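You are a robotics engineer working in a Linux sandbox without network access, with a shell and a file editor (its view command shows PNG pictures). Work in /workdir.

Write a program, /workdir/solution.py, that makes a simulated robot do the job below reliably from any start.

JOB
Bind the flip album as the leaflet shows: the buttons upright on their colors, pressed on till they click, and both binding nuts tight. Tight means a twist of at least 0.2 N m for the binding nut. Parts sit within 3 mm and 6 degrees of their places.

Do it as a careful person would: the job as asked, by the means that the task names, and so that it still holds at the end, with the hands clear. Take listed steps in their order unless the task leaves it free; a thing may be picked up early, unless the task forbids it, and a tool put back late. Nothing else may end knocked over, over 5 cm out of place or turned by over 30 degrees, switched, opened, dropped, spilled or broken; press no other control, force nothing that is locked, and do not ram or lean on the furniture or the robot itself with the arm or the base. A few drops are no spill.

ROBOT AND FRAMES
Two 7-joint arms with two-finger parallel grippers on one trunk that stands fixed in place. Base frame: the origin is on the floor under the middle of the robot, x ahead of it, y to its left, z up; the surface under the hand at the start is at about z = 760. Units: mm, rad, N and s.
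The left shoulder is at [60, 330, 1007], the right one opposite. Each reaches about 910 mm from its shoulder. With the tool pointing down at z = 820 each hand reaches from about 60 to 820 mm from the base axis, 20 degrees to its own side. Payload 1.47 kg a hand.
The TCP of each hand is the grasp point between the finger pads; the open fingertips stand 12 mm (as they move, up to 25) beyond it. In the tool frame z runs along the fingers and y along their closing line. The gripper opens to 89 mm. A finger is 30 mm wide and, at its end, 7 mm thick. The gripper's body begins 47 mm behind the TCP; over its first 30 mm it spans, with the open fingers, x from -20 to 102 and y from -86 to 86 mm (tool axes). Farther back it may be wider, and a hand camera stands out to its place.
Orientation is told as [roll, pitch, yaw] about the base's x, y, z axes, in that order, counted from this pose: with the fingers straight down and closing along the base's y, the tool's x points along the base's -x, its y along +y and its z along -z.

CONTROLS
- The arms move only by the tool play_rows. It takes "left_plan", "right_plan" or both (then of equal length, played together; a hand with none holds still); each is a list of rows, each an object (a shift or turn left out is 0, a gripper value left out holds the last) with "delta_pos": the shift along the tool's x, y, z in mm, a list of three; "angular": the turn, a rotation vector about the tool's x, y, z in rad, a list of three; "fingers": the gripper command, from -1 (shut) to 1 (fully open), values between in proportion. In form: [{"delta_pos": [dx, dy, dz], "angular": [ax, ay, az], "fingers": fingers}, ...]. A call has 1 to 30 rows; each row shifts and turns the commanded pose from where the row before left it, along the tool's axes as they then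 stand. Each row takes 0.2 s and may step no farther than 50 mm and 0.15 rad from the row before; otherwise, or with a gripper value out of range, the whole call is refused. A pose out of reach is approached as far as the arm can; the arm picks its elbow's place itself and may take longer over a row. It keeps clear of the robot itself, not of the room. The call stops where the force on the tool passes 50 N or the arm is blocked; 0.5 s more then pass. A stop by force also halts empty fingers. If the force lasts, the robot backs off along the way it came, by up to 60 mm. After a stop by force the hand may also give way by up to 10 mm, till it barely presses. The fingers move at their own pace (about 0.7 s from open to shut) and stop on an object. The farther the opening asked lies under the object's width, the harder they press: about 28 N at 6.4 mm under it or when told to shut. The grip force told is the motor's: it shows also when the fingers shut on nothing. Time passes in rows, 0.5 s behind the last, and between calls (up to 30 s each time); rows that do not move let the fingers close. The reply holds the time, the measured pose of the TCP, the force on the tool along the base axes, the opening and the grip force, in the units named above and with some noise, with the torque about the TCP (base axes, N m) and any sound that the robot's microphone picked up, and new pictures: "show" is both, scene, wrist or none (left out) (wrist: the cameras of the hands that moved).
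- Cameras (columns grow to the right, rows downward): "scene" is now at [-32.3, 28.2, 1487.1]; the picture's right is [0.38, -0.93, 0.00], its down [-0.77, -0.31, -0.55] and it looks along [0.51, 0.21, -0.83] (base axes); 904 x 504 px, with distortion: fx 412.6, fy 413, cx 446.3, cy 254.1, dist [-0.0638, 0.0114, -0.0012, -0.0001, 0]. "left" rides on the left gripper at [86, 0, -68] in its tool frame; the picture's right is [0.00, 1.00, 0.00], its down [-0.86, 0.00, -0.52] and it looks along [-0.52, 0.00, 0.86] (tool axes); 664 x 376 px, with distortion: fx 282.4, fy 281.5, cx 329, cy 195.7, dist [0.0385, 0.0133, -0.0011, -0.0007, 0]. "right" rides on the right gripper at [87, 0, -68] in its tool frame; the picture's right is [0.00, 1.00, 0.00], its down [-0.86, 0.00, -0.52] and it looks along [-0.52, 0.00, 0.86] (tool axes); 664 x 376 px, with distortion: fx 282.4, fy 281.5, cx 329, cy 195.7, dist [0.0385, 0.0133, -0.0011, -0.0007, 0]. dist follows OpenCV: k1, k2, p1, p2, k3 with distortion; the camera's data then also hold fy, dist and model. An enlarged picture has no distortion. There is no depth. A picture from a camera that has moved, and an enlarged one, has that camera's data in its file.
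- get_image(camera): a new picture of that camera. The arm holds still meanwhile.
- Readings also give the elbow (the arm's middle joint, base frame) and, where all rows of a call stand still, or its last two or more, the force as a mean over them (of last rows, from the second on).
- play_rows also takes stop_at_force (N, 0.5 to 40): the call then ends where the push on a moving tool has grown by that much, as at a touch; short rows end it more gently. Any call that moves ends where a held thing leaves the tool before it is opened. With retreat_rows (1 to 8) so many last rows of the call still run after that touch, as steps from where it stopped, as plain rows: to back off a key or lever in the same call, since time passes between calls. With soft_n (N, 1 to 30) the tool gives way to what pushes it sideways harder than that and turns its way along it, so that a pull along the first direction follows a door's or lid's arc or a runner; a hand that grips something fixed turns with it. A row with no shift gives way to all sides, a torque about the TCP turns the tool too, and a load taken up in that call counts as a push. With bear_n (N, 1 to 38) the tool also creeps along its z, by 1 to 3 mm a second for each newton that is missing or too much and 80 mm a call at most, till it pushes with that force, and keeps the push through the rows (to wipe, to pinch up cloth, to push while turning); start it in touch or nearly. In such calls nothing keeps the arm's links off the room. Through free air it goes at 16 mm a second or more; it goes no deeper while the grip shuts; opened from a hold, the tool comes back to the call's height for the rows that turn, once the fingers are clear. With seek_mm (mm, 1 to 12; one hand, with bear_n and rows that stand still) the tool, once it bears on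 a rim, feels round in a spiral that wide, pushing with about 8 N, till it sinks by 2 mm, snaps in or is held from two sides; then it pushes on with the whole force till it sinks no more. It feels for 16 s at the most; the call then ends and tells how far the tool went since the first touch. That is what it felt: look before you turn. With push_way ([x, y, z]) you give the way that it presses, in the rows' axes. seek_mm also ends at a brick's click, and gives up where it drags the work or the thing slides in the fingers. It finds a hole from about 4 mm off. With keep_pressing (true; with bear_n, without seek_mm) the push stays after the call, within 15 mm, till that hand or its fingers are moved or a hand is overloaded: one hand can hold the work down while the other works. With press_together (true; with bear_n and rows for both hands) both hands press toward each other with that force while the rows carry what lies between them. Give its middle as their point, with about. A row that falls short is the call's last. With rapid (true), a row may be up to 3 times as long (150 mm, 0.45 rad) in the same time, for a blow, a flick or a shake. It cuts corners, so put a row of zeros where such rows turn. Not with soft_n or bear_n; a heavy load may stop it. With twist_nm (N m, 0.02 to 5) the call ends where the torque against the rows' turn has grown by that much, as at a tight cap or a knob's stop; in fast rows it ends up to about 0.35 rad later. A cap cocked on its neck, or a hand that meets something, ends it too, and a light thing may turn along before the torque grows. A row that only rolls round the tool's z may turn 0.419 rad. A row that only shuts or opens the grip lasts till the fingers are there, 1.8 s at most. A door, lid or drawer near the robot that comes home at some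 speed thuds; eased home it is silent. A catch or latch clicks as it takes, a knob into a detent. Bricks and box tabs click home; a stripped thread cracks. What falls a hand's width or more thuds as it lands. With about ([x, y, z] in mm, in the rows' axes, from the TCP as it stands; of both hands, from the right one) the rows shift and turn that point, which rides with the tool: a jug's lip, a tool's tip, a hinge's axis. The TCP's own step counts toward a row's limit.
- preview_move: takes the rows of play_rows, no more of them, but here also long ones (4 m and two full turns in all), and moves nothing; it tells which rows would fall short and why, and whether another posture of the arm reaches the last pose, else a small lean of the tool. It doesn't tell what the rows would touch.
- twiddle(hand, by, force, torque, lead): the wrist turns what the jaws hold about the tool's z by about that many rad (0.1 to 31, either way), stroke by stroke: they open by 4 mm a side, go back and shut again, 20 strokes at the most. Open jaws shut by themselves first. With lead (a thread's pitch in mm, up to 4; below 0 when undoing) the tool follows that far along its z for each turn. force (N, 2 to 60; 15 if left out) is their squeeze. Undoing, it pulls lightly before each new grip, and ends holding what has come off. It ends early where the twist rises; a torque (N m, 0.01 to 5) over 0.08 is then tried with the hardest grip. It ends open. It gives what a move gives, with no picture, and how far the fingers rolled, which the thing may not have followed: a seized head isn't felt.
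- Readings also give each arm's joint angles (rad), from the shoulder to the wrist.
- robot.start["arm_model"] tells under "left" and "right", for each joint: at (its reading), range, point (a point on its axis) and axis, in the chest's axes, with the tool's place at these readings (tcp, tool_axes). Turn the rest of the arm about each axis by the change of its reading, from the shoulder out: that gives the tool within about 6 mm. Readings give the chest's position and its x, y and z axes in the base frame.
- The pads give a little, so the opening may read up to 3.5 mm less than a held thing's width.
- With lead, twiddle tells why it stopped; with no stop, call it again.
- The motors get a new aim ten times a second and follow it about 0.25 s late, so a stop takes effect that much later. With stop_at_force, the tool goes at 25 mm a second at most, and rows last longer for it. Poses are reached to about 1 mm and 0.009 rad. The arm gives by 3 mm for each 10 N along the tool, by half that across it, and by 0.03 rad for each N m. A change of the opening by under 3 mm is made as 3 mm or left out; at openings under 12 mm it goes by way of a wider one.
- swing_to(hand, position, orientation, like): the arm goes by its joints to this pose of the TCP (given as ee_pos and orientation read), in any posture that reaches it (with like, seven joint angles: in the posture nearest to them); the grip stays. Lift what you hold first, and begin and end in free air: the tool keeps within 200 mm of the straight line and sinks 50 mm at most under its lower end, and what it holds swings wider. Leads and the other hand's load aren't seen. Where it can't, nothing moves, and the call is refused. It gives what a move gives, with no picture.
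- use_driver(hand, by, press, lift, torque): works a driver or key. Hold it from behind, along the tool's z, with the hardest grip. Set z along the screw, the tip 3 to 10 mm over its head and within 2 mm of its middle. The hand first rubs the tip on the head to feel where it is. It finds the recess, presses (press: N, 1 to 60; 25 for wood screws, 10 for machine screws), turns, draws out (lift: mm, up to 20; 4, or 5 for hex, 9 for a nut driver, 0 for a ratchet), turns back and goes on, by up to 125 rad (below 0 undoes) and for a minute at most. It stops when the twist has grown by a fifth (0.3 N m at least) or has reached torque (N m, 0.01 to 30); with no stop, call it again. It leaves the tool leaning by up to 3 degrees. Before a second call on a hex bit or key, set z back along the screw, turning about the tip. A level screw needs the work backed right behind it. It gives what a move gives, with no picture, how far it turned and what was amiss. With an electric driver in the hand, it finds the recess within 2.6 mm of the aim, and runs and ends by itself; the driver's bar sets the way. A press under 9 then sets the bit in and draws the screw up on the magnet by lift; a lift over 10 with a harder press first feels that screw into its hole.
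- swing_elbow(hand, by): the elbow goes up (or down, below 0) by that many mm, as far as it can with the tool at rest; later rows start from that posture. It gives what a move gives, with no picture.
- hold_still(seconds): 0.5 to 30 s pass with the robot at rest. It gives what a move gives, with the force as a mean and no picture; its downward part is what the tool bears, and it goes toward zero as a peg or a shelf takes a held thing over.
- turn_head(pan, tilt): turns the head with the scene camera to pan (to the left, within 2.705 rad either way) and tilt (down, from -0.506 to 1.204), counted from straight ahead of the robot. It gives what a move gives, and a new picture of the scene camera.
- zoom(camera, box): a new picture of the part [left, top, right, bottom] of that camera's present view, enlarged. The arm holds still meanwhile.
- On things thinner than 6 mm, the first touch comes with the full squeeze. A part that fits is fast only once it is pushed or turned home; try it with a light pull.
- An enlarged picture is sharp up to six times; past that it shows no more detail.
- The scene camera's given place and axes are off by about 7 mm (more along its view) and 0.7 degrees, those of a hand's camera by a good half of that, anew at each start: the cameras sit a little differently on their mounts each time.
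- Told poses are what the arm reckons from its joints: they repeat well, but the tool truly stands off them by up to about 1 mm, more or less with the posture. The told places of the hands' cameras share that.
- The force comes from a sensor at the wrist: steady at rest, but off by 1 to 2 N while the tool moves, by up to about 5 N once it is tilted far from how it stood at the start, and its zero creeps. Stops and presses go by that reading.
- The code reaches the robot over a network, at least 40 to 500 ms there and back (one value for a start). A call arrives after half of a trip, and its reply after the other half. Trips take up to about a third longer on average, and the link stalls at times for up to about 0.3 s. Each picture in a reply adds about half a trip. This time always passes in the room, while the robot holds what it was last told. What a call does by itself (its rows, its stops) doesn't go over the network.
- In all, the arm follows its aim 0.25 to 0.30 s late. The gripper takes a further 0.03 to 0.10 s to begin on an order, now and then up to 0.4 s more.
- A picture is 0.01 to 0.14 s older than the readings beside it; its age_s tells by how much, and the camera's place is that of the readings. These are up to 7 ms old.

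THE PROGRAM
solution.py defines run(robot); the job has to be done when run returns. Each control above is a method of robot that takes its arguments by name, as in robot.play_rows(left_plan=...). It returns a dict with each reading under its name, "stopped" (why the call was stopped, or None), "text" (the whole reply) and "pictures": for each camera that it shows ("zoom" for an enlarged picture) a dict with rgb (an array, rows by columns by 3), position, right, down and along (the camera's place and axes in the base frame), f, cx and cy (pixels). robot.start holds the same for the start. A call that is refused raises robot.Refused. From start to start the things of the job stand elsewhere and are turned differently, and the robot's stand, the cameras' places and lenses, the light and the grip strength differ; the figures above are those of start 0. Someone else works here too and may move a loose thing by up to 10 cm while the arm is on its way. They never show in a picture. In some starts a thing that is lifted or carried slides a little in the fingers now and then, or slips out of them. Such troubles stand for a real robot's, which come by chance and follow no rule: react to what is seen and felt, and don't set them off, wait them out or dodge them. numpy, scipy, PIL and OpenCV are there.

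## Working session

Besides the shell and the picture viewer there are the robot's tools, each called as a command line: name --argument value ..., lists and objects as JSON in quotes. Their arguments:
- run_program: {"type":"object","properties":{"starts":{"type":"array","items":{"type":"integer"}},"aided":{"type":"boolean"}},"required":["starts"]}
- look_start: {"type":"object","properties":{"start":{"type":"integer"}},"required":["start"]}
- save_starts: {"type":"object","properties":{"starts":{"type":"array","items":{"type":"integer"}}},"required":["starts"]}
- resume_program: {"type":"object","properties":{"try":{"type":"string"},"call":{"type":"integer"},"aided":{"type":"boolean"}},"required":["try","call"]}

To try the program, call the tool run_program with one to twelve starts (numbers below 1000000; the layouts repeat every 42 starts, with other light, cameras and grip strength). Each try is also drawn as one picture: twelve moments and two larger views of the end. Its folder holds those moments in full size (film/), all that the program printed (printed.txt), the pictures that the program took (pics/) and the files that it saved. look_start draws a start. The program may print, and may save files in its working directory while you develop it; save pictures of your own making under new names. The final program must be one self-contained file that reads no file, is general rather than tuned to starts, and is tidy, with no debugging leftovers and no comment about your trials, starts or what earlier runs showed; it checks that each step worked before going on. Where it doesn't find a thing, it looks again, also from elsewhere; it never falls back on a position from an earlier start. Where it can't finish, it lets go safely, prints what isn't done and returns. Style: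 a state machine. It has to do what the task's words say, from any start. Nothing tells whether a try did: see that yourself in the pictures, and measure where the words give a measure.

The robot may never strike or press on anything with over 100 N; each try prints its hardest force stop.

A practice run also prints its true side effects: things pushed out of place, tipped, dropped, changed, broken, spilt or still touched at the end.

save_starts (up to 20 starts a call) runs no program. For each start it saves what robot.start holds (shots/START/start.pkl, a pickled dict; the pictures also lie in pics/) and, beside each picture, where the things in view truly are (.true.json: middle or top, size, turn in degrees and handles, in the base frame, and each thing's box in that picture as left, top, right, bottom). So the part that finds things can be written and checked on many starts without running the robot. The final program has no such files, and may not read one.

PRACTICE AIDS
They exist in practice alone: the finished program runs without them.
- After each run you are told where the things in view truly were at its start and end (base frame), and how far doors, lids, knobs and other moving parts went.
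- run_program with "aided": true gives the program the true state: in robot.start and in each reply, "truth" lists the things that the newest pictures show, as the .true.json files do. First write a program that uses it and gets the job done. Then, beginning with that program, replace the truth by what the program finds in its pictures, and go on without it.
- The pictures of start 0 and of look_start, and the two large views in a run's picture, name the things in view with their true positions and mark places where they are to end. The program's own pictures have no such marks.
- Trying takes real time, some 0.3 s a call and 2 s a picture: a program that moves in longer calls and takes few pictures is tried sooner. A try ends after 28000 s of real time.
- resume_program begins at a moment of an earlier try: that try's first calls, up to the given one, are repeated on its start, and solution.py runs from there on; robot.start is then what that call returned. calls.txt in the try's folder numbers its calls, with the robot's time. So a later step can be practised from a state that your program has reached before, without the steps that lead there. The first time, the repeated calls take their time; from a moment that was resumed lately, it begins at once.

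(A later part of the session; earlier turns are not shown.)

```bash
cd /workdir && cat src/35_bench.py src/40_survey.py src/50_hand.py
```

```text
# ---------------------------------------------------------------- what is known of the workplace

class Part:
    def __init__(self, kind, T):
        self.kind, self.pose = kind, T

    @property
    def middle(self):
        return self.kind.middle(self.pose)

    @property
    def body(self):
        return moved(self.pose, self.kind.body)


class Relief:
    """The heights of everything round the board, on a grid of 1 mm."""
    HALF = np.array([300, 640])

    def __init__(self, board, points):
        self.board, self.frame = board, np.linalg.inv(levelled(board, 0.0))
        x, y = np.ogrid[-self.HALF[0]:self.HALF[0] + 1, -self.HALF[1]:self.HALF[1] + 1]
        high = (np.abs(x) <= BOARD_HALF[0]) & (np.abs(y) <= BOARD_HALF[1]) | (x >= CLUTTER_X)
        z = np.maximum(np.where(high, BOARD_Z, TABLE_Z), TABLE_Z + (x - WALL_X) / WALL_SLOPE).astype(np.float32)
        np.maximum.at(z, self.cells(points), points[:, 2])
        self.maps = {0: z}

    def cells(self, points):
        cells = np.clip(np.rint(moved(self.frame, points)[..., :2]).astype(int) + self.HALF, 0, 2 * self.HALF)
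        return cells[..., 0], cells[..., 1]

    def heights(self, points, margin=0):
        """The greatest height within margin (whole mm) of each point."""
        if margin not in self.maps:
            self.maps[margin] = cv2.dilate(self.maps[0], cv2.getStructuringElement(cv2.MORPH_ELLIPSE, (2 * margin + 1,) * 2))
        return self.maps[margin][self.cells(points)]

    def room(self, points, margin=0):
        """How far these points may sink before one touches."""
        return (points[..., 2] - self.heights(points, margin)).min(-1)

    def overreach(self, points):
        """How far these points stand in the wall behind the board."""
        local = moved(self.frame, points)
        return max(0.0, (local[:, 0] - WALL_X - WALL_SLOPE * (local[:, 2] - TABLE_Z)).max())


class Bench:
    def __init__(self, board):
        self.board, self.album = board, levelled(board, ALBUM_Z)
        self.risers, self.loose = [], []
        self.done = 0

    def move(self, by):
        """Moves the board with everything on it."""
        self.board, self.album = by @ self.board, by @ self.album
        for part in self.risers + self.loose:
            part.pose = by @ part.pose

    def seat(self, index=None):
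        """A step's part in its place; by default that of the step at hand."""
        kind, seat = STEPS[self.done if index is None else index]
        return Part(kind, self.album @ seat)

    def bound(self):
        return [self.seat(index) for index in range(self.done)]

    def wanted(self):
        return Counter(step.kind for step in STEPS[self.done:])

    def relief(self, without=()):
        parts = [part for part in self.bound() + self.loose if part not in without]
        return Relief(self.board, np.vstack([moved(self.album, JIG), *(part.body for part in parts),
                                             *(moved(part.pose, part.kind.riser) for part in self.risers)]))


# ---------------------------------------------------------------- finding the board and the parts

Sighting = namedtuple('Sighting', 'score part view')
Hint = namedtuple('Hint', 'value kind pose chart')
BOARD_SPREAD = (10, 10, 10, 0.012, 0.012, 0.02)


def find_board(view):
    """The board's pose in a wide picture, or None."""
    middle = view.slid(view.camera @ level(0, 0, 1), BOARD_Z)
    T, score = locate(view, board_outline, [level(*middle[:3, 3])], 400, np.radians(np.arange(-20, 21)),
                      BOARD_SPREAD, step=5.0)
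    return T if score > 0.75 else None


def fit_board(views, board):
    """Fits the board's rim against the dark table."""
    tones = [view.tone for view in views]
    for view in views:
        view.tone = toned(np.minimum(view.rgb, 0.25 * np.percentile(view.rgb, 85, axis=(0, 1))), 1.0)
    board, _ = refine(views, lambda _, eye: board_outline(eye), board, BOARD_SPREAD, (10, 8, 6, 4, 2))
    for view, tone in zip(views, tones):
        view.tone = tone
    return refine(views, lambda _, eye: board_outline(eye), board, BOARD_SPREAD, (1.5, 1.0))[0]


def measure(view, part, within, yaws):
    """Fits a part within so many mm of its pose and near one of these turns, at other leans if need be."""
    kind, T = part.kind, part.pose
    step = max(0.5 if kind.round else 0.8, 1.3 * view.mm_per_pixel(T[:3, 3]))
    spread = (2, 2, 3, 0.12, 0.12, 0.1) if kind.round else (2, 2, 3, 0.05, 0.05, 0.03)
    fit = locate(view, kind.outline, [T], within, yaws, spread, step)
    if fit[1] < kind.least_score + 0.1:
        guesses = [pose(part.middle, lean) @ level(0, 0, kind.depth / 2, yaw_of(T)) for lean in [(0, 0, 0), *kind.leans]]
        other = locate(view, kind.outline, guesses, within, yaws, spread, step, tries=5)
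        fit = other if other[1] > fit[1] + 0.03 else fit
    in_sight = view.shows(view.project(moved(fit[0], kind.body[::7]))).mean()
    return Sighting(fit[1] * min(1.0, in_sight / 0.7), Part(kind, fit[0]), view)


def settled(view, part, relief, within):
    """The part slid along the line of sight till it rests on something, if that is within so many mm."""
    T = part.pose
    if tilt_of(T) < 0.05:
        T = levelled(T)
    shifts = sorted(np.arange(-within, within + 0.1, 0.25), key=abs)
    body = part.kind.body[::7] * (0.9, 0.9, 1)
    for U in (view.slid(T, T[2, 3] + shift) for shift in shifts):
        if abs(relief.room(moved(U, body))) <= 0.15:
            return Part(part.kind, U)
    return Part(part.kind, T)


class Chart:
    """What one view shows of a stretch of the workplace, seen from above in the plane of the parts' tops."""
    STEP = 1.25

    def __init__(self, view, relief, middle, half):
        self.view, self.relief = view, relief
        self.frame = relief.board @ level(*middle, 11)
        self.eye = moved(np.linalg.inv(self.frame), view.camera[:3, 3])
        flat, self.shown = view.flattened(self.frame, half, self.STEP)
        self.field = edge_field(flat, self.shown)
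        bare, shown = view.flattened(relief.board, np.array(BOARD_HALF) - 5, 4.0)
        self.wood = np.median(bare[shown] if shown.any() else flat.reshape(-1, 3), axis=0) + 4
        self.colour, self.light = self.coloured(flat)
        cells = np.moveaxis(np.indices(self.shown.shape), 0, -1) - np.array(self.shown.shape) // 2
        self.places = moved(self.frame, np.dstack([cells * self.STEP, np.zeros(self.shown.shape)]))
        self.open = self.shown & (middle[0] + cells[..., 0] * self.STEP < WALL_X)

    def coloured(self, rgb):
        share = (rgb + 4.0) / self.wood
        return share[..., :2] / share.mean(-1, keepdims=True), share.mean(-1)

    def cover(self, part):
        """Leaves what this part hides out of the search for colours."""
        hull = cv2.convexHull(self.view.project(part.body[::7]).astype(np.int32))
        mask = cv2.fillConvexPoly(np.zeros_like(self.view.hidden), hull, 1)
        self.open &= cv2.remap(mask, self.view.project(self.places).astype(np.float32), None, cv2.INTER_NEAREST) == 0

    def matches(self, outline, yaws, count, gap, bonus=0.0):
        score, yaw = match(self.field, self.STEP, outline, yaws, self.eye)
        return [(value, self.frame @ level(x, y, 0, yaw[cell]))
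                for value, x, y, cell in peaks((score + bonus) * self.open, self.STEP, gap, count) if value > 0.25]

    def sheet_hints(self):
        for value, T in self.matches(lambda _: box(0, 0, 0, 29, 60), HALF_ROUND, 5, 40):
            bands = [self.view.flattened(T @ level(s * POST_X, 0, 0), (6, 30), 2.0)[0] for s in (-1, 1)]
            colours = [self.coloured(np.median(band, axis=(0, 1)))[0] for band in bands]
            for kind in {min([BACK_COVER, *SHEETS], key=lambda kind: kind.unlike(colour)) for colour in colours}:
                yield Hint(value - min(map(kind.unlike, colours)), kind, T, self)

    def hints(self, kind):
        if kind is SPACER:
            for value, T in self.matches(SPACER.outline, HALF_ROUND, 8, 12):
                strip = self.view.flattened(T, (3, 50), 2.0)[0]
                if self.coloured(np.percentile(strip, 75, axis=(0, 1)))[1] < 0.6:
                    yield Hint(value, kind, T, self)
            return
        alike = np.exp(-(kind.unlike(self.colour) / 0.13) ** 2) * (self.light > 0.12) * self.open
        disc = cv2.getStructuringElement(cv2.MORPH_ELLIPSE, (2 * round(kind.radius / self.STEP) + 1,) * 2)
        share = cv2.filter2D(alike.astype(np.float32), -1, disc / disc.sum())
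        rim = lambda eye: drum(eye, kind.radius, 0, -min(kind.depth, 9))
        for value, T in self.matches(rim, (0.0,), 4, 22, 0.6 * share):
            if value > 0.6:
                yield Hint(value, kind, T, self)

    def fitted(self, kind, T):
        """Fits a part whose top shows at T; it is taken to lie on what the line of sight meets first."""
        for z in np.arange(ALBUM_Z + POST_HEIGHT, TABLE_Z, -1.0):
            top = self.view.slid(T, z + kind.depth)
            if np.median(self.relief.heights(moved(top, ring(4, 6)))) >= z:
                break
        if kind.round:
            return measure(self.view, Part(kind, top), 7, kind.yaws(np.pi))
        flips = np.arange(0, kind.period, np.pi)
        return measure(self.view, Part(kind, top), 4, np.add.outer(flips, kind.yaws(0.05)).ravel())


def same_place(a, b):
    """Whether two parts lie so that they can only be one and the same thing."""
    return (a.kind.round == b.kind.round and isinstance(a.kind, Sheet) == isinstance(b.kind, Sheet)
            and np.linalg.norm(a.middle[:2] - b.middle[:2]) < (14 if a.kind.round else 10)
            and abs(a.middle[2] - b.middle[2]) < 20)


def confirmed(hints, wanted, known):
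    """Follows up the hints, best first, till the wanted parts are found for sure. Known parts are passed by."""
    fits, kept = [], []
    for hint in sorted(hints, key=lambda hint: -hint.value):
        kind = hint.kind
        sure = [s for s in kept if s.part.kind is kind and s.score >= kind.least_score + 0.1]
        tried = [other for other, _ in fits if other.kind is kind]
        if len(sure) >= wanted[kind] or len(tried) >= wanted[kind] + 5 or any(apart(hint.pose, o.pose) < 8 for o in tried):
            continue
        fits.append((hint, hint.chart.fitted(kind, hint.pose)))
        kept = []
        for _, sighting in sorted(fits, key=lambda fit: fit[0].kind.least_score - fit[1].score - 0.4 * fit[0].value):
            part, others = sighting.part, [s.part for s in kept]
            if (sighting.score >= part.kind.least_score and sum(o.kind is part.kind for o in others) < wanted[part.kind]
                    and not any(same_place(part, other) for other in others + known)):
                kept.append(sighting)
    return kept


def sightings(charts, wanted, known):
    """The wanted parts (so many of each kind) that the charts show, apart from the known ones."""
    hints = [hint for chart in charts if set(wanted) & set(SHEETS) for hint in chart.sheet_hints()]
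    hints += [hint for chart in charts if SPACER in wanted for hint in chart.hints(SPACER)]
    found = confirmed(hints, wanted, known)
    for chart, part in product(charts, known + [sighting.part for sighting in found]):
        if part.kind is not SHEETS[-1]:
            chart.cover(part)
    return found + confirmed([hint for chart, kind in product(charts, wanted) if kind.round
                              for hint in chart.hints(kind)], wanted, known)


# ---------------------------------------------------------------- the robot

def fingertip(opening):
    """How far the fingertips stand beyond the TCP."""
    return np.sqrt(55 ** 2 - (opening / 2 - 9) ** 2) - 30.04


def finger_outline(opening):
    """The fingers' edges that the hand camera sees, in the tool frame."""
    z, edges = fingertip(opening) - 0.18 * ((opening - 20) / 69) ** 2, []
    for s in (-1, 1):
        y = s * (opening / 2 + 0.06)
        edges += [line((14.6, y + s * 2.5, z - 0.33), (14.6, y + s * 6, z - 0.33), 0.5),
                  line((16, y + s * 6.85, z - 3), (16, y + s * 6.85, z - 13), 0.7),
                  line((-11, y, z - 0.53), (11, y, z - 0.53), 1.0),
                  line((-14.86, y, z - 6), (-14.86, y, z - 32), 1.0),
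                  line((7.66, y + s * 13.87, z - 5.19), (7.66, y + s * 13.87, z - 14.19), 0.7),
                  line((7.66, y + s * 8, z - 3.19), (7.66, y + s * 10.5, z - 3.19), 0.4)]
    return joined(*edges)


def gripper_body(width, opening):
    """Points on the gripper's underside, in the tool frame, as it goes from opening to width."""
    z, inner, outer = fingertip(width), width / 2, opening / 2
    side = np.vstack([
        lattice(span(-15.5, 15.5, 2.5), span(inner + 0.5, outer + 6.8, 2.5), [z]),
        lattice([-15.5, 15.5], [inner + 0.5, outer + 6.8], span(z - 4, z - 40, 4)),
        lattice(span(-8, 8, 4), [outer + 10.5, outer + 14], [z - 5]),
        *(lattice(span(-15, 15, 5), span(outer + near, outer + far, 5), [z - rise])
          for near, far, rise in ((0, 20, 41), (20, 32, 50), (32, 53, 60)))])
    return np.vstack([side, side * (1, -1, 1), lattice(span(-28, 28, 6), span(-54, 54, 6), [-47]),
                      lattice(span(30, 104, 6), span(-30, 30, 6), [-55]),
                      lattice([-50, 50, 104], [-50, 50], [-100])])


def tool_at(place, yaw, lean=(0, 0, 0)):
    return pose(place, lean) @ level(0, 0, 0, yaw) @ DOWN


def heading(tool):
    return yaw_of(tool @ DOWN)


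class Link:
    """The robot's controls; keeps the latest readings."""

    def __init__(self, robot):
        self.robot, self.now = robot, dict(robot.start)
        self.lenses = dict(robot.start['pictures'])

    def call(self, control, **arguments):
        reply = getattr(self.robot, control)(**arguments)
        self.now.update(reply)
        return reply

    def zoom(self, camera, camera_pose, points):
        """An enlarged picture of the part of a camera's view that holds these points."""
        lens = self.lenses[camera]
        size = np.array(lens['rgb'].shape[1::-1])
        d = moved(np.linalg.inv(camera_pose), points)
        ray = np.clip(d[:, :2] / np.maximum(d[:, 2:], 1.0), -1.5, 1.5)
        uv = ray * (1 + lens['dist'][0] * (ray * ray).sum(1, keepdims=True)) * lens['f'] + (lens['cx'], lens['cy'])
        extent = size * np.clip((np.ptp(uv, axis=0) / size).max(), 1 / 6, 1)
        corner = np.clip((uv.min(0) + uv.max(0) - extent) / 2, 0, size - extent)
        return self.call('zoom', camera=camera, box=[int(v) for v in (*corner, *(corner + extent))])['pictures']['zoom']


class Hand:
    """One arm with its gripper and camera."""

    def __init__(self, link, name):
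        self.link, self.name = link, name
        self.side = 1 if name == 'left' else -1
        self.shoulder = SHOULDER * (1, self.side, 1)
        self.aim = self.pose
        self.parked = False
        self.correction = None
        self.mount = pose(CAMERA_PLACE, (0, -CAMERA_TILT, 0)) @ level(0, 0, 0, np.pi / 2)

    def reading(self, name):
        return self.link.now[f'{self.name}_{name}']

    @property
    def pose(self):
        return pose(self.reading('ee_pos'), Rotation.from_euler('xyz', self.reading('orientation')).as_rotvec()) @ DOWN

    @property
    def opening(self):
        return self.reading('gripper_width')

    def bearing(self, tool):
        wrist = moved(tool, (0, 0, -WRIST_LENGTH)) - self.shoulder
        return np.arctan2(wrist[1], wrist[0])

    def roll(self, tool):
        """Where the last joint stands in its range at this pose, counted like the yaw."""
        return wrapped(heading(tool) + np.pi - self.bearing(tool))

    def present_roll(self):
        joint = self.side * self.reading('joint angles')[6]
        return joint + wrapped(self.roll(self.aim) - joint)

    def reaches(self, tool):
        wrist = (moved(tool, (0, 0, -WRIST_LENGTH)) - self.shoulder) @ tool[:3, :3]
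        return (np.hypot(np.hypot(*wrist[:2]) - SHOULDER_OFFSET, wrist[2]) <= ARM_LENGTH
                and abs(self.roll(tool)) <= MAX_ROLL)

    def way(self, goal, step=40.0, turn=None):
        """Poses on the straight way to goal; the hand turns the way round that its last joint allows."""
        if turn is None:
            turn = self.roll(goal) - self.present_roll() + wrapped(self.bearing(goal) - self.bearing(self.aim))
        shift, lean = goal[:3, 3] - self.aim[:3, 3], lean_of(self.aim @ DOWN)
        tip = lean_of(goal @ DOWN) - lean
        n = int(max(np.linalg.norm(shift) / step, np.hypot(turn, np.linalg.norm(tip)) / 0.135)) + 1
        return [tool_at(self.aim[:3, 3] + t * shift, heading(self.aim) + t * turn, lean + t * tip)
                for t in np.arange(1, n + 1) / n]

    def play(self, poses, opening=None, **options):
        """Moves through the poses. Returns why the move was stopped, or None."""
        for first in range(0, len(poses), 30):
            rows = []
            for goal in poses[first:first + 30]:
                step, self.aim = np.linalg.inv(self.aim) @ goal, goal
                rows.append({'delta_pos': step[:3, 3].tolist(), 'angular': turn_of(step).tolist()})
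            if opening is not None:
                rows[0]['fingers'] = float(np.clip(2 * opening / FULL_OPENING - 1, -1, 1))
            self.parked = False
            stopped = self.link.call('play_rows', **{f'{self.name}_plan': rows}, **options)['stopped']
            miss = np.linalg.inv(self.aim) @ self.pose
            if stopped or np.linalg.norm(miss[:3, 3]) > 6 or np.linalg.norm(turn_of(miss)) > 0.06:
                self.aim = self.pose
                return stopped or 'the arm fell short'
        self.aim = self.aim @ pose(0.5 * miss[:3, 3], 0.5 * turn_of(miss))
        return None

    def go(self, goal, step=40.0, opening=None, **options):
        return self.play(self.way(goal, step), opening, **options)

    def grip(self, opening):
        self.link.call('play_rows', **{f'{self.name}_plan': [
            {'fingers': float(np.clip(2 * opening / FULL_OPENING - 1, -1, 1))}]})

    def park(self):
        if not self.parked:
            goal = tool_at(PARK * (1, self.side, 1), 0)
            roll = np.clip(self.present_roll(), -2.0, 2.0)
            self.go(tool_at(goal[:3, 3], roll - np.pi + self.bearing(goal)))
            self.parked = True

    def view(self, points):
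        """An enlarged picture of these points; the view also tells the tool's pose at that moment."""
        picture = self.link.zoom(self.name, self.pose @ self.mount @ self.correction, points)
        view = View(picture, self.correction)
        view.tool = view.told @ np.linalg.inv(self.mount)
        return view

    def calibrate(self):
        """Finds how the camera truly sits on the hand from the look of the fingers; returns the fit's score."""
        self.correction, views = np.eye(4), []
        for opening in (FULL_OPENING, 50, 20):
            self.grip(opening)
            outline = finger_outline(self.opening)
            points = np.vstack([outline[0] + margin for margin in (-9, 9)])
            views.append(self.view(moved(self.pose, points)))
            views[-1].outline, views[-1].camera = outline, self.mount
        seen, score = refine(views, lambda view, _: view.outline, np.eye(4), (4, 4, 4, 0.005, 0.005, 0.005),
                             (8, 7, 6, 4, 2.5, 1.5, 0.8, 0.5))
        self.correction = np.linalg.inv(seen @ self.mount) @ self.mount
        return score
```

```bash
cd /workdir && cat dev/lib.py dev/v1.py dev/v4.py dev/v7.py dev/v6.py; cat dev/base.py; cat dev/phys.py dev/phys4.py
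```

```text
import sys,pickle,glob,time; sys.path.insert(0,'/workdir/dev')
import numpy as np, cv2
from scipy.spatial.transform import Rotation
from scipy import ndimage
from show import grid
np.set_printoptions(precision=2,suppress=True,linewidth=200)
FAINTEST_EDGE=0.8; FAIR_EDGE=3.0; CLEAR_EDGE=5.0
for f in sorted(glob.glob('/workdir/src/[0-9]*.py')): exec(compile(open(f).read(),f,'exec'))
def load(run,name='shots'): return pickle.load(open(f'/workdir/runs/{run}/{name}.pkl','rb'))
def draw(view,T,outline,im=None,col=(0,255,255),gam=0.7):
    im=(255*(view.rgb/255.)**gam).astype(np.uint8) if im is None else im
    P,_=outline(view,moved(np.linalg.inv(T),view.camera[:3,3]))
    for u,v in view.project(moved(T,P)):
        if abs(u)<1e4 and abs(v)<1e4: cv2.circle(im,(int(u*16),int(v*16)),14,col,-1,cv2.LINE_AA,4)
    return im
def desc(T): return f'{T[:3,3]} yaw {np.degrees(yaw_of(T)):.1f} lean {np.degrees(lean_of(T)[:2])}'
_t=np.arcsin(0.5175)
MOUNT0=pose((86.55,0,-67.5)); MOUNT0[:3,:3]=np.array([[0,1,0],[-np.cos(_t),0,-np.sin(_t)],[-np.sin(_t),0,np.cos(_t)]]).T
def gridded(v,T,half,res,step=10,gam=0.7):
    im=(255*(v.flattened(T,half,res)[0]/255.)**gam).astype(np.uint8)[::-1,::-1].copy(); ov=im.copy(); H,W=im.shape[:2]
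    for x in range(-int(half[0]//step)*step,int(half[0])+1,step):
        r=int(round(H//2-x/res)); cv2.line(ov,(0,r),(W,r),(0,255,255),1); cv2.putText(im,str(x),(0,r),0,0.4,(255,255,255))
    for y in range(-int(half[1]//step)*step,int(half[1])+1,step):
        r=int(round(W//2-y/res)); cv2.line(ov,(r,0),(r,H),(0,255,255),1); cv2.putText(im,str(y),(r,12),0,0.4,(255,255,255))
    return cv2.addWeighted(im,0.75,ov,0.25,0)
def C0():
    e=np.load('/workdir/dev/e0.npy'); M=MOUNT0.copy(); M[:3,3]=np.array([86.6,0,-67])+e[:3]+[0,0,1.25]; M[:3,:3]=cv2.Rodrigues(e[3:6])[0]@M[:3,:3]
    N=MOUNT0.copy(); N[:3,3]=[86.6,0,-67]
    return np.linalg.inv(N)@M
from lib import *
ims=[]
for s in (0,1,2,3,5,6,7,9,11,12,13,17):
    d=load(f'015_start{s}','data'); B=d['B']
    B0=find_board(View(d['head'][0])); vs=[View(x) for x in d['head'][1:]]
    T,q=fit_board(vs,B0)
    for v in vs: v.camera=B@np.linalg.inv(T)@v.camera
    pickle.dump((vs,B,d['truth']),open(f'/tmp/head{s}.pkl','wb'))
    if s in (0,17): ims+=[v.rgb for v in vs]
grid(ims,2,w=800)
from lib import *
import sys
for s in map(int,sys.argv[1:]):
    vs,B,tr=pickle.load(open(f'/tmp/head{s}.pkl','rb')); t0=time.time()
    b=Bench(B); R=b.relief()
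    chs=[Chart(v,R,(0,y),(160,175)) for v,y in zip(vs,(-315,-105,105,315))]
    W=b.wanted()
    got=sightings(chs,W,[])
    def d(q,p,v):
        if len(p.kind.riser): p=Part(p.kind,v.slid(levelled(p.pose),RISER_Z+p.kind.depth))
        else: p=settled(v,p,R,15)
        tt=[t for t in tr if t['name'].split()[0]==p.kind.name.split()[0] or (p.kind.name=='front cover' and 'front' in t['name'])]
        e=min([p.middle-t['centre'] for t in tt],key=np.linalg.norm) if tt else p.middle-B[:3,3]
        return f"{p.kind.name[:3]} {q:.2f} {e[0]:.0f},{e[1]:.0f},{e[2]:.0f}" if q<.85 or np.abs(e[:2]).max()>2.5 else ''
    print(s,len(got),round(time.time()-t0,1),' | '.join(filter(None,(d(*g) for g in sorted(got,key=lambda g:g[1].kind.name)))),'   MISS',[k.name for k in W-Counter(g.part.kind for g in got)])
from lib import *
d=load('015_start11','data'); B=d['B']
B0=find_board(View(d['head'][0])); vs=[View(x) for x in d['head'][1:]]
T=fit_board(vs,B0); print(desc(B0),desc(T),desc(B))
grid([draw(v,T,lambda _,e:board_outline(e)) for v in vs],2,w=800)
from lib import *
import sys
ims=[]
for s,k in ((1,BUTTONS[3]),(12,BUTTONS[3]),(9,WASHER),(1,WASHER)):
    vs,B,tr=pickle.load(open(f'/tmp/head{s}.pkl','rb')); t0=time.time()
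    b=Bench(B); R=b.relief()
    chs=[Chart(v,R,(0,y),(160,175)) for v,y in zip(vs,(-315,-105,105,315))]
    H=sorted([h for c in chs for h in c.hints(k)],key=lambda h:-h.value)
    for h in H[:9]:
        c=h.pose[:2,3]
        if any(t['name']==k.name and np.hypot(*(c-t['centre'][:2]))<15 for t in tr):
            q,p,v=h.chart.fitted(k,h.pose); print(s,H.index(h) if 0 else [id(x) for x in H].index(id(h)),round(h.value,2),c-B[:2,3],round(q,2),desc(p.pose))
            u=v.project(p.middle).astype(int); 
            im=draw(v,p.pose,lambda _,e:k.outline(e)); ims.append(cv2.resize(np.hstack([a[max(0,u[1]-30):u[1]+30,max(0,u[0]-30):u[0]+30] for a in (v.rgb,im)]),None,fx=3,fy=3))
d=load('015_start11','data'); v=View(d['head'][0]); ims.append(cv2.resize(draw(v,find_board(v),lambda _,e:board_outline(e)),None,fx=.4,fy=.4))
grid(ims,4)
import numpy as np, cv2, pickle, time
from scipy.spatial.transform import Rotation as Rot
DOWN=np.diag([-1.,1.,-1.])
def ori(yaw=0.,pitch=0.,roll=0.):
    return Rot.from_euler('xyz',[roll,pitch,yaw]).as_matrix()@DOWN
class B:
    def __init__(s,robot):
        s.r=robot; s.last=robot.start; s.shots=[]
    def pose(s,h):
        return np.array(s.last[h+'_ee_pos']), Rot.from_euler('xyz',s.last[h+'_orientation']).as_matrix()@DOWN
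    def rows(s,h,p,R,step=40,turn=0.14,fingers=None):
        p0,R0=s.pose(h); p=np.array(p,float)
        R=R0 if R is None else R
        rv=Rot.from_matrix(R0.T@R).as_rotvec()
        n=max(1,int(np.ceil(max(np.linalg.norm(p-p0)/step,np.linalg.norm(rv)/turn))))
        out=[]
        for i in range(n):
            Ri=R0@Rot.from_rotvec(rv*i/n).as_matrix()
            row={'delta_pos':(Ri.T@(p-p0)/n).tolist(),'angular':(rv/n).tolist()}
            if fingers is not None: row['fingers']=fingers
            out.append(row)
        return out
    def play(s,h,rows,**k):
        s.last=s.r.play_rows(**{h+'_plan':rows},**k); return s.last
    def move(s,h,p,R=None,step=40,fingers=None,**k):
        rows=s.rows(h,p,R,step,fingers=fingers)
        while rows:
            s.play(h,rows[:30],**k); rows=rows[30:]
        s.say(h,'move',np.round(p,1))
    def say(s,h,*a):
        l=s.last
        print(l['t'],h,*a,'->',l[h+'_ee_pos'],l[h+'_orientation'],'F',l[h+'_ft_force'],'T',l[h+'_torque'],'w',l[h+'_gripper_width'],l[h+'_grasp_force'],l['stopped'])
    def grip(s,h,mm):
        s.play(h,[{'fingers':float(np.clip(mm/89*2-1,-1,1))}]); s.say(h,'grip',mm)
    def img(s,cam):
        r=s.r.get_image(camera=cam); p=r['pictures'][cam]; s.shots.append((cam,p,dict((k,v) for k,v in s.last.items() if k not in('pictures',)))); return p
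    def zoom(s,cam,box):
        r=s.r.zoom(camera=cam,box=[int(b) for b in box]); p=r['pictures']['zoom']; s.shots.append((cam,p,dict((k,v) for k,v in s.last.items() if k not in('pictures',)))); return p
    def save(s):
        pickle.dump(s.shots,open('shots.pkl','wb'))
def proj(pic,P):
    d=np.asarray(P,float)-pic['position']
    z=d@pic['along']; x=d@pic['right']/z; y=d@pic['down']/z
    if 'dist' in pic:
        k1,k2,p1,p2,k3=pic['dist']; r2=x*x+y*y; g=1+k1*r2+k2*r2*r2+k3*r2**3
        x,y=x*g+2*p1*x*y+p2*(r2+2*x*x), y*g+p1*(r2+2*y*y)+2*p2*x*y
    return np.stack([pic['f']*x+pic['cx'],pic.get('fy',pic['f'])*y+pic['cy']],-1)
def zoom_at(b,cam,pic,P,mm):
    u,v=proj(pic,P); z=(np.array(P)-pic['position'])@pic['along']; w=pic['f']*mm/z/2; H,W=pic['rgb'].shape[:2]; h=w*H/W
    return b.zoom(cam,[max(0,u-w),max(0,v-h),min(W,u+w),min(H,v+h)])
def look(b,h,P,yaw,alpha=22,D=160,mm=160,pitch=0.):
    R=ori(yaw)@Rot.from_rotvec([0,pitch,0]).as_matrix(); a=np.radians(alpha)
    d=R@np.array([-np.sin(a),0,np.cos(a)])
    cam=np.array(P,float)-D*d
    b.move(h,cam-R@np.array([86,0,-68.]),R)
    p=b.img(h)
    return p,zoom_at(b,h,p,P,mm)
def tip(w): return 12+np.sqrt(55**2-(w/2-9)**2)-42.04
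class C(B):
    def __init__(s,robot):
        B.__init__(s,robot); s.aim={h:B.pose(s,h) for h in('left','right')}
    def pose(s,h): return s.aim[h]
    def move(s,h,p,R=None,step=40,fingers=None,**k):
        R=s.aim[h][1] if R is None else R
        rows=s.rows(h,p,R,step,fingers=fingers)
        while rows:
            s.play(h,rows[:30],**k); rows=rows[30:]
        s.aim[h]=(np.array(p,float),R)
        if s.last['stopped'] or 'bear_n' in k: s.aim[h]=(B.pose(s,h)[0],R)
        s.say(h,'move',np.round(p,1))
        if k: print('   TEXT',s.last['text'].replace('\n',' | ')[:260], [ (a,s.last[a]) for a in s.last if 'sound' in a])
    def z(s,h,z,**k):
        p=s.aim[h][0].copy(); p[2]=z; s.move(h,p,**k)
    def pick(s,h,xy,ztip,w,op,yaw=np.pi/2,R=None):
        R=ori(yaw) if R is None else R
        P=np.array([xy[0],xy[1],ztip])-R[:,2]*tip(w)
        s.z(h,885); s.move(h,[P[0],P[1],885],R,fingers=op/44.5-1)
        s.move(h,P-R[:,2]*25); s.move(h,P,step=10); s.grip(h,w-7); s.move(h,P-R[:,2]*15,step=10); s.z(h,885)
    def put(s,h,xy,ztip,w,op,yaw=np.pi/2,F=8,above=845):
        s.move(h,[xy[0],xy[1],885],ori(yaw)); s.z(h,above+tip(w)); s.zoom(h,[130,130,530,356])
        s.z(h,ztip+tip(w)-3,step=4,stop_at_force=F); s.zoom(h,[130,130,530,356])
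        s.grip(h,op); s.z(h,885)
def run(robot):
    b=C(robot); h='left'
    b.move('right',[330,-540,1060],ori(0))
    top=782.1
    for k,pg in enumerate([(423,345),(527,500),(423,15),(423,500),(527,345)]):
        print('--- spacer',k)
        b.pick(h,(387+44*k,-140),776,14,26); b.put(h,(495,180),top+1,14,18); top+=6
        print('--- page',k)
        b.pick(h,pg,771.5,58,70); b.put(h,(475,180),top-3.5,58,66,above=840); top+=3
    b.zoom(h,[130,50,530,276])
    b.save()
def run(robot):
    b=C(robot); B.say=lambda *a:None
    things=[dict(t) for t in robot.start['truth']]
    pickle.dump(things,open('truth.pkl','wb'))
    b.move('right',[330,-540,1060],ori(0)); b.move('left',[330,540,1060],ori(0))
    def see(h,name,near):
        r=robot.play_rows(**{h+'_plan':[{}]},show='wrist'); b.last=r
        c=[t for t in r['truth'] if t['name']==name]
        if not c: return None
        return min(c,key=lambda t:np.linalg.norm(np.array(t['centre'])-near))
    cur=None
    things.sort(key=lambda t:-t['centre'][1])
    for t in things:
        n=t['name']; c=np.array(t['centre'])
        if t['tilt']>3: continue
        h='left' if c[1]>0 else 'right'; sg=1 if h=='left' else -1
        if cur and cur!=h: b.z(cur,950); b.move(cur,[330,-540*sg,1060],ori(0))
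        if cur!=h: b.move(h,[c[0],c[1],950],ori(sg*1.57))
        cur=h
        w,op,zt={'spac':(14,26,776),'wash':(16.8,28,774.5)}.get(n[:4],(22,32,c[2]-2) if 'button' in n else (58,68,773))
        if 'button' in n and (c[2]<768): zt=767
        R=ori(sg*np.pi/2)
        b.move(h,[c[0],c[1],885],R,fingers=op/44.5-1)
        u=see(h,n,c)
        if u is None or np.linalg.norm(np.array(u['centre'])-c)>1.5:
            print('MOVED',n,c,u and (u['centre'],u['yaw'],u['tilt']),b.last['t']); b.img(h); continue
        P=np.array([c[0],c[1],zt+tip(w)]); b.move(h,P+[0,0,20]); b.move(h,P,step=10,stop_at_force=6)
        if b.last['stopped']:
            u=see(h,n,c); print('blocked',n,c,u and u['centre']); b.z(h,885); continue
        b.grip(h,w-7); w0=b.last[h+'_gripper_width']; p0=B.pose(b,h)[0]
        log=[]; bad=False
        for k,q in enumerate([P+[0,0,15],[P[0],P[1],885],[P[0]-60,P[1]+100*sg,885],[P[0],P[1],885],P+[0,0,12]]):
            b.move(h,q); 
            if b.last['stopped']: print('   STOP',b.last['stopped'][:150])
            if k in(1,3) or b.last['stopped']:
                u=see(h,n,c+B.pose(b,h)[0]-p0)
                d=None if u is None else np.round(np.array(u['centre'])-c-(B.pose(b,h)[0]-p0),1)
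                log.append((k,d,u and u['yaw']-t['yaw'],u and u['tilt'],b.last[h+'_gripper_width']))
                if d is None or np.abs(d).max()>1.6 or abs(u['yaw']-t['yaw'])>2 or u['tilt']>2: bad=True
                if b.last[h+'_gripper_width']<w-3: break
        if bad: print('SLIP',n,b.last['t'],log,b.last.get('heard')); b.img(h)
        if b.last[h+'_gripper_width']>w-3: b.move(h,P,step=3,stop_at_force=4)
        b.grip(h,op); b.z(h,885)
    b.save()
```

```bash
cd /workdir && cat dev/g1.py; ls runs; ls runs/010_start0 runs/010_start0/* | head -60; cat runs/010_start0/calls.txt | head -40
```

```text
import pickle
def run(robot):
    L=Link(robot); H={n:Hand(L,n) for n in('left','right')}; out={'looks':[],'cal':{}}; truth={}
    def tr():
        for t in L.now.get('truth') or []: truth[t['name'],tuple(np.round(np.array(t['centre'])/20))]=t
    for h in H.values(): h.park(); print(h.name,'parked',h.present_roll(),h.side*h.reading('joint angles')[6],h.reading('elbow'))
    p=L.call('get_image',camera='scene')['pictures']['scene']; v=View(p); B=find_board(v); tr()
    ps=[L.zoom('scene',v.camera,moved(B@level(0,y,0),lattice([-150,160],[-150,150],[0]))) for y in(-315,-105,105,315)]
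    out['head']=[p]+ps
    out['leaflet']=L.zoom('scene',v.camera,moved(B,[[160,-70,0],[160,240,0],[250,-70,240],[250,240,240]]))
    vs=[View(x) for x in ps]; T,q=fit_board(vs,B); B=level(*T[:2,3],BOARD_Z,yaw_of(T))
    big=[t for t in truth.values() if 'page' in t['name'] or 'cover' in t['name']]
    c=[t for t in big if t['name']=='purple album page'][0]['centre']; B=level(c[0]+52,c[1]+165,766); out['B']=B
    C=[]
    for v,y in zip(vs,(-315,-105,105,315)):
        v.camera=B@np.linalg.inv(T)@v.camera
        for t in big: v.hide(moved(level(*t['centre'][:2],777),lattice([-31,31],[-62,62],[-9,2])))
        v.hide(moved(B,lattice([-31,31],[-62,62],[15])))
        for b in Chart(v,B,(0,y),(145,140)).blobs():
            b=v.slid(b,772)
            if all(apart(b,c)>12 for c in C): C.append(b)
    print(len(C),'candidates'); C.append(B@level(0,0,40)); C.sort(key=lambda c:c[1,3]); cur=None
    for c in C:
        for h in (H['left'],H['right']):
            G=[tool_at((*c[:2,3],LOOK_Z),a)@level(-20,0,0) for a in np.radians([90,-90,45,-45,0] if (c[0,3]-B[0,3])>60 else [90,-90,180,0])]
            G=[g for g in G if h.reaches(g)]
            if G: break
        else: print('no reach',c[:3,3]); continue
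        if cur is not h:
            if cur: cur.park()
            cur=h; r=h.go(tool_at((B[0,3]-40,B[1,3]+(0 if h.side>0 else -250),LOOK_Z+10),h.side*np.pi/2))
            if h.correction is None: print('cal',h.name,r,h.calibrate(),h.correction[:3,3]); out['cal'][h.name]=h.correction
        for g in (G[0],G[-1]):
            mid=tool_at((min(g[0,3],B[0,3]+40),g[1,3],LOOK_Z),heading(g))
            r=h.go(mid,opening=70),h.go(g); w=30 if c[2,3]<790 else 70
            pic=L.zoom(h.name,h.pose@h.mount@h.correction,moved(c,lattice([-w,w],[-w,w],[0]))); tr()
            out['looks'].append((h.name,c,pic,{k:v for k,v in L.now.items() if k.startswith(h.name)}))
            print(h.name,r,np.round(np.linalg.inv(g)@h.pose,1)[:3,3],'cam',np.round(np.linalg.inv(h.pose)@told_camera(pic)@np.linalg.inv(h.mount),2)[:3,3],'roll',round(h.present_roll(),2),h.side*h.reading('joint angles')[6],h.reading('elbow')[2])
    for i in range(3):
        L.call('hold_still',seconds=0.5); print(h.reading('ee_pos'),h.reading('orientation')); v=h.view(moved(c,lattice([-w,w],[-w,w],[0]))); print('  ',h.reading('ee_pos'),np.round(v.tool[:3,3],2))
    out['truth']=list(truth.values()); pickle.dump(out,open('data.pkl','wb'))
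002_start1
003_start0
004_start0
005_start0
005_start1
005_start2
005_start3
005_start4
005_start5
005_start6
005_start7
005_start8
005_start9
006_start0
007_start0
008_start1
008_start2
008_start4
008_start6
009_start0
010_start0
011_start0
012_start1
012_start10
012_start11
012_start12
012_start2
012_start3
012_start4
012_start5
012_start6
012_start7
012_start8
012_start9
013_start2
013_start5
014_start0
015_start0
015_start1
015_start11
015_start12
015_start13
015_start17
015_start2
015_start3
015_start5
015_start6
015_start7
015_start9
runs/010_start0/calls.txt
runs/010_start0/film.png
runs/010_start0/printed.txt
runs/010_start0/shots.pkl
runs/010_start0/solution.py

runs/010_start0:
calls.txt
film
film.png
pics
printed.txt
shots.pkl
solution.py

runs/010_start0/film:
00_0s.png
01_24s.png
02_43s.png
03_66s.png
04_91s.png
05_109s.png
06_140s.png
07_165s.png
08_206s.png
09_257s.png
10_303s.png
11_362s.png

runs/010_start0/pics:
171_zoom.json
171_zoom.png
187_zoom.json
187_zoom.png
191_zoom.json
191_zoom.png
194_zoom.json
194_zoom.png
210_zoom.json
210_zoom.png
213_zoom.json
213_zoom.png
216_zoom.json
216_zoom.png
232_zoom.json
232_zoom.png
235_zoom.json
235_zoom.png
239_zoom.json
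239_zoom.png
252_zoom.json
252_zoom.png
266_zoom.json
266_zoom.png
280_zoom.json
280_zoom.png
282_zoom.json
282_zoom.png
1 3.1 s play_rows
2 5.2 s play_rows
3 8.4 s play_rows
4 9.6 s play_rows
5 11.0 s play_rows
6 13.0 s play_rows
7 14.2 s play_rows
8 15.4 s play_rows
9 18.1 s play_rows
10 19.1 s play_rows
11 19.4 s zoom
12 23.7 s play_rows
13 23.9 s zoom
14 25.1 s play_rows
15 26.4 s play_rows
16 27.4 s play_rows
17 29.1 s play_rows
18 30.3 s play_rows
19 31.7 s play_rows
20 33.7 s play_rows
21 34.8 s play_rows
22 36.0 s play_rows
23 37.9 s play_rows
24 38.9 s play_rows
25 39.1 s zoom
26 43.0 s play_rows
27 43.2 s zoom
28 44.9 s play_rows
29 46.3 s play_rows
30 47.2 s play_rows
31 50.0 s play_rows
32 51.2 s play_rows
33 52.6 s play_rows
34 54.6 s play_rows
35 55.8 s play_rows
36 57.1 s play_rows
37 59.7 s play_rows
38 60.7 s play_rows
39 60.9 s zoom
40 64.6 s play_rows
```

```bash
cd /workdir && sed -n '/^def run/,$p' runs/010_start0/solution.py; cut -c1-260 runs/010_start0/printed.txt | tail -60
```

```text
def run(robot):
    b=C(robot); h='left'
    b.aim[h]=(np.array([475,180,885.]),ori(np.pi/2))
    top=820.6
    for name,xy,zb,pick,place,py in (('cat',(552,-6),766,250,90,166),('bat',(584,306),766,86,270,138),('ghost',(606,75),760,5,270,194)):
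        print('---',name)
        turn(b,h,np.radians(pick))
        b.pick(h,xy,zb+2,22,34,np.radians(pick)); b.move(h,[462,py,885]); turn(b,h,np.radians(place))
        b.z(h,top+2+10+tip(22)); b.zoom(h,[230,200,430,313])
        b.z(h,top+2+tip(22)-2,step=2,stop_at_force=4)
        b.z(h,top+2+tip(22)-10,step=1,stop_at_force=25)
        b.zoom(h,[230,200,430,313])
        b.grip(h,28); b.z(h,885); b.zoom(h,[130,50,530,276])
    turn(b,h,np.pi/2)
    for y,py in ((210,220),(150,140)):
        print('--- washer')
        b.pick(h,(395,y),774.5,16.8,28); b.move(h,[495,py,885]); b.z(h,838+tip(17)); b.zoom(h,[230,200,430,313])
        b.z(h,top+tip(17)-3,step=3,stop_at_force=4); b.grip(h,24); b.z(h,885)
    print('--- nut')
    b.pick(h,(531,247.4),777,24.8,36,np.radians(45)); b.move(h,[495,220,895],ori(np.pi/2))
    b.z(h,834+5+11+tip(25)); b.zoom(h,[230,200,430,313]); b.z(h,825+11+tip(25),step=2,stop_at_force=4); b.zoom(h,[230,200,430,313])
    b.save()
276.2 left move [461.3 138.2 885. ] -> [461.3, 139.6, 885.4] [-0.003, 0.002, 0.089] F [0.1, -0.3, 0.5] T [0.06, 0.01, -0.01] w 28.0 0.0 None
277.2 left move [461.3 138.2 885. ] -> [461.2, 139.3, 885.5] [-0.003, 0.001, 0.091] F [0.4, -0.1, 0.5] T [0.02, 0.05, -0.01] w 28.0 0.0 None
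278.8 left move [606.  75. 885.] -> [606.6, 76.9, 885.1] [-0.002, 0.005, 0.091] F [0.0, 0.1, -0.2] T [-0.01, -0.01, 0.0] w 34.0 0.1 None
280.1 left move [606.   75.  811.9] -> [606.5, 76.4, 811.9] [-0.004, 0.002, 0.091] F [0.1, 0.1, 0.4] T [-0.01, 0.01, -0.01] w 34.0 0.0 None
281.5 left move [606.   75.  786.9] -> [607.2, 76.6, 790.3] [-0.002, 0.002, 0.092] F [-1.6, 1.0, 6.2] T [0.15, 0.21, 0.01] w 34.4 1.1 None
283.4 left grip 15 -> [606.5, 76.6, 787.1] [-0.002, 0.002, 0.091] F [0.3, 0.1, 0.0] T [0.0, 0.03, -0.01] w 22.0 27.4 None
284.6 left move [606.   75.  801.9] -> [606.3, 76.6, 802.2] [-0.002, 0.002, 0.091] F [-0.1, 0.0, 0.3] T [0.01, -0.02, -0.02] w 22.0 27.2 None
286.0 left move [606.  75. 885.] -> [606.2, 77.2, 884.9] [-0.002, 0.003, 0.091] F [0.2, 0.2, 0.4] T [-0.02, 0.02, -0.01] w 22.0 27.0 None
287.8 left move [462 194 885] -> [461.5, 195.1, 885.7] [-0.004, 0.002, 0.091] F [0.5, 0.0, 0.1] T [0.02, 0.09, -0.02] w 22.0 26.8 None
292.0 left move [462. 194. 885.] -> [462.0, 194.8, 885.4] [0.0, 0.0, 2.4] F [0.2, -0.1, 0.2] T [0.04, 0.02, 0.0] w 22.0 27.2 None
296.2 left move [462. 194. 885.] -> [462.1, 194.9, 885.4] [0.001, 0.002, -1.567] F [0.4, 0.1, 0.5] T [0.0, 0.05, -0.01] w 22.0 27.8 None
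297.1 left move [462.  194.  857.5] -> [461.9, 195.2, 858.1] [0.002, 0.002, -1.569] F [0.3, -0.4, 0.2] T [0.08, 0.04, -0.01] w 22.0 26.8 None
299.7 left move [462.  194.  845.5] -> [462.7, 194.5, 849.2] [0.002, 0.002, -1.569] F [0.5, 0.1, 1.8] T [-0.02, 0.07, 0.0] w 22.0 27.2 stopped in row 6 (left hand): the force on the tool changed by as much as was asked; the commanded pose now lies on the row's
   TEXT ["left joints allow a turn about the tool's z of: [4.887, -1.047]", "stopped in row 6 (left hand): the force on the tool changed by as much as was asked; the commanded pose now lies on the row's line, as far along as the tool got"] ['stopped', 'text', 
302.9 left move [462.7 194.5 837.5] -> [462.8, 194.2, 845.7] [0.007, 0.0, -1.569] F [-7.2, 1.3, 19.0] T [-0.02, 0.16, 0.03] w 22.0 27.0 None
   TEXT ["left joints allow a turn about the tool's z of: [4.887, -1.047]", 'heard: snap'] ['stopped', 'text', 't', 'heard', 'truth', 'pictures']
305.2 left grip 28 -> [462.6, 194.1, 846.3] [0.005, 0.0, -1.569] F [0.4, 0.2, 0.4] T [-0.01, 0.05, -0.01] w 28.0 0.0 None
306.3 left move [462.7 194.5 885. ] -> [462.2, 195.1, 883.9] [-0.002, -0.003, -1.569] F [0.2, -0.1, 0.5] T [0.03, 0.02, -0.02] w 28.0 0.0 None
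309.8 left move [462.7 194.5 885. ] -> [462.4, 195.2, 884.2] [-0.002, -0.003, -3.138] F [0.4, 0.2, 0.4] T [-0.01, 0.05, -0.01] w 28.0 0.2 None
313.2 left move [462.7 194.5 885. ] -> [462.1, 195.6, 884.3] [0.0, 0.002, 1.571] F [-0.1, -0.1, 0.6] T [0.03, -0.02, -0.01] w 28.0 0.1 None
--- washer
314.2 left move [462.7 194.5 885. ] -> [462.1, 195.5, 884.3] [0.0, 0.002, 1.574] F [-0.1, 0.0, 0.6] T [0.02, -0.02, -0.01] w 28.0 0.1 None
315.5 left move [395. 210. 885.] -> [394.7, 210.0, 884.3] [-0.002, 0.002, 1.572] F [0.1, 0.0, 0.6] T [0.02, 0.01, -0.01] w 28.0 0.1 None
316.7 left move [395.  210.  824.5] -> [394.4, 210.1, 823.2] [0.002, 0.002, 1.572] F [0.1, -0.2, 0.8] T [0.04, 0.02, -0.02] w 28.0 0.1 None
318.3 left move [395.  210.  799.5] -> [393.9, 209.8, 798.4] [0.002, 0.002, 1.572] F [0.3, -0.6, 0.4] T [0.1, 0.05, -0.01] w 28.0 0.1 None
319.7 left grip 9.8 -> [394.0, 210.0, 798.6] [0.0, 0.002, 1.572] F [0.5, -0.8, 0.5] T [0.12, 0.05, 0.0] w 16.8 16.8 None
320.9 left move [395.  210.  814.5] -> [394.8, 210.3, 813.5] [0.0, 0.002, 1.574] F [0.4, -0.1, 0.4] T [0.02, 0.05, -0.01] w 16.8 17.6 None
322.0 left move [395. 210. 885.] -> [394.1, 209.7, 884.2] [0.0, 0.002, 1.574] F [0.0, -0.2, 0.4] T [0.04, 0.0, -0.01] w 16.8 16.5 None
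323.6 left move [495 220 885] -> [494.4, 221.3, 884.0] [0.0, 0.002, 1.572] F [0.0, -0.5, 0.5] T [0.09, 0.0, -0.01] w 16.8 17.2 None
324.6 left move [495. 220. 863.] -> [494.0, 220.2, 862.1] [0.002, 0.002, 1.572] F [0.1, -0.4, 0.6] T [0.08, 0.01, -0.01] w 16.8 17.1 None
327.2 left move [495.  220.  842.6] -> [494.6, 220.1, 846.5] [0.0, 0.002, 1.572] F [0.2, -0.1, 1.5] T [0.02, 0.04, 0.0] w 16.8 16.9 stopped in row 7 (left hand): the force on the tool changed by as much as was asked; the commanded pose now lies on the row's li
   TEXT ["left joints allow a turn about the tool's z of: [1.745, -4.363]", "stopped in row 7 (left hand): the force on the tool changed by as much as was asked; the commanded pose now lies on the row's line, as far along as the tool got"] ['stopped', 'text', 
328.4 left grip 24 -> [494.6, 220.1, 846.5] [0.002, 0.002, 1.572] F [0.3, -0.1, 0.8] T [0.04, 0.05, 0.0] w 24.0 0.1 None
329.4 left move [494.6 220.1 885. ] -> [493.9, 220.6, 885.0] [0.0, 0.002, 1.572] F [0.3, -0.2, 0.3] T [0.05, 0.04, -0.01] w 24.0 0.1 None
--- washer
330.3 left move [494.6 220.1 885. ] -> [494.1, 220.6, 884.9] [0.002, 0.002, 1.572] F [0.6, -0.1, 0.5] T [0.03, 0.09, -0.01] w 24.0 0.1 None
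331.9 left move [395. 150. 885.] -> [394.8, 150.7, 884.9] [0.0, 0.0, 1.572] F [0.2, 0.1, 0.6] T [0.0, 0.03, -0.01] w 28.0 0.0 None
333.1 left move [395.  150.  824.5] -> [395.0, 149.5, 824.2] [0.002, 0.0, 1.572] F [0.4, -0.2, 0.8] T [0.04, 0.06, 0.0] w 28.0 0.0 None
334.5 left move [395.  150.  799.5] -> [394.5, 150.3, 799.5] [0.002, 0.002, 1.572] F [0.4, -0.6, 0.4] T [0.1, 0.04, -0.01] w 28.0 0.0 None
336.5 left grip 9.8 -> [394.6, 150.2, 799.4] [0.002, 0.002, 1.572] F [0.3, -0.5, 0.7] T [0.09, 0.04, 0.0] w 16.8 28.0 None
337.6 left move [395.  150.  814.5] -> [394.4, 150.2, 814.2] [0.0, 0.002, 1.572] F [0.1, -0.1, 0.1] T [0.02, 0.01, -0.02] w 16.8 27.4 None
338.8 left move [395. 150. 885.] -> [394.8, 150.3, 884.5] [0.002, 0.002, 1.572] F [0.8, -0.8, 0.4] T [0.13, 0.11, -0.01] w 16.8 27.7 None
340.3 left move [495 140 885] -> [494.7, 140.9, 884.5] [0.002, 0.002, 1.572] F [0.0, -0.3, 0.3] T [0.05, 0.0, -0.01] w 16.8 27.7 None
341.3 left move [495. 140. 863.] -> [494.9, 139.8, 863.1] [0.002, 0.002, 1.572] F [0.6, -0.1, 0.9] T [0.02, 0.09, -0.01] w 16.8 28.0 None
344.0 left move [495.  140.  842.6] -> [495.2, 140.4, 846.0] [0.002, 0.002, 1.572] F [-0.5, -0.1, 1.5] T [0.06, -0.04, 0.0] w 16.8 28.2 stopped in row 7 (left hand): the force on the tool changed by as much as was asked; the commanded pose now lies on the row'
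   TEXT ["left joints allow a turn about the tool's z of: [1.92, -4.363]", "stopped in row 7 (left hand): the force on the tool changed by as much as was asked; the commanded pose now lies on the row's line, as far along as the tool got"] ['stopped', 'text', '
345.2 left grip 24 -> [495.7, 140.4, 847.0] [0.002, 0.002, 1.572] F [1.9, -0.2, 2.8] T [0.09, 0.02, 0.0] w 23.6 0.0 None
346.2 left move [495.2 140.4 885. ] -> [494.8, 140.1, 884.9] [0.0, 0.002, 1.572] F [0.5, -0.5, 1.0] T [0.09, 0.07, 0.0] w 24.0 0.1 None
--- nut
347.2 left move [495.2 140.4 885. ] -> [495.2, 140.4, 885.0] [0.002, 0.002, 1.572] F [0.4, -0.4, 0.8] T [0.08, 0.05, -0.01] w 24.0 0.0 None
349.1 left move [531.  247.4 885. ] -> [530.5, 247.5, 884.8] [0.0, 0.004, 0.787] F [0.1, -0.4, 1.0] T [0.07, 0.01, -0.01] w 36.0 0.2 None
350.4 left move [531.  247.4 826.9] -> [530.5, 247.6, 827.2] [0.0, 0.002, 0.793] F [0.4, -0.1, 0.8] T [0.03, 0.05, 0.0] w 36.0 0.1 None
351.7 left move [531.  247.4 801.9] -> [530.6, 247.4, 801.5] [0.0, 0.003, 0.79] F [-0.3, -0.6, 1.2] T [0.1, -0.05, -0.01] w 36.0 0.0 None
353.5 left grip 17.8 -> [530.6, 247.9, 801.8] [-0.002, -0.002, 0.79] F [2.1, 1.2, 0.7] T [0.07, -0.07, -0.03] w 25.2 27.4 None
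354.7 left move [531.  247.4 816.9] -> [530.1, 247.3, 816.3] [0.0, 0.002, 0.79] F [0.0, -0.3, 0.4] T [0.05, 0.01, -0.01] w 25.2 27.3 None
355.9 left move [531.  247.4 885. ] -> [530.1, 247.8, 885.1] [0.0, 0.002, 0.79] F [-0.3, -0.3, -0.1] T [0.07, -0.04, -0.02] w 25.2 27.4 None
357.9 left move [495 220 895] -> [494.0, 219.7, 896.0] [0.002, 0.0, 1.569] F [0.1, -0.2, 0.4] T [0.04, 0.01, -0.02] w 25.2 27.0 None
358.9 left move [495.  220.  874.8] -> [494.6, 220.1, 875.3] [0.002, 0.0, 1.576] F [0.7, 0.1, 0.0] T [-0.01, 0.08, -0.01] w 25.2 26.9 None
361.6 left move [495.  220.  860.8] -> [495.5, 220.1, 866.9] [0.003, 0.002, 1.576] F [0.8, -0.1, 0.9] T [0.02, 0.09, -0.01] w 24.8 26.8 stopped in row 7 (left hand): the force on the tool changed by as much as was asked; the commanded pose now lies on the row'
   TEXT ["left joints allow a turn about the tool's z of: [1.745, -4.363]", "stopped in row 7 (left hand): the force on the tool changed by as much as was asked; the commanded pose now lies on the row's line, as far along as the tool got"] ['stopped', 'text', 
```

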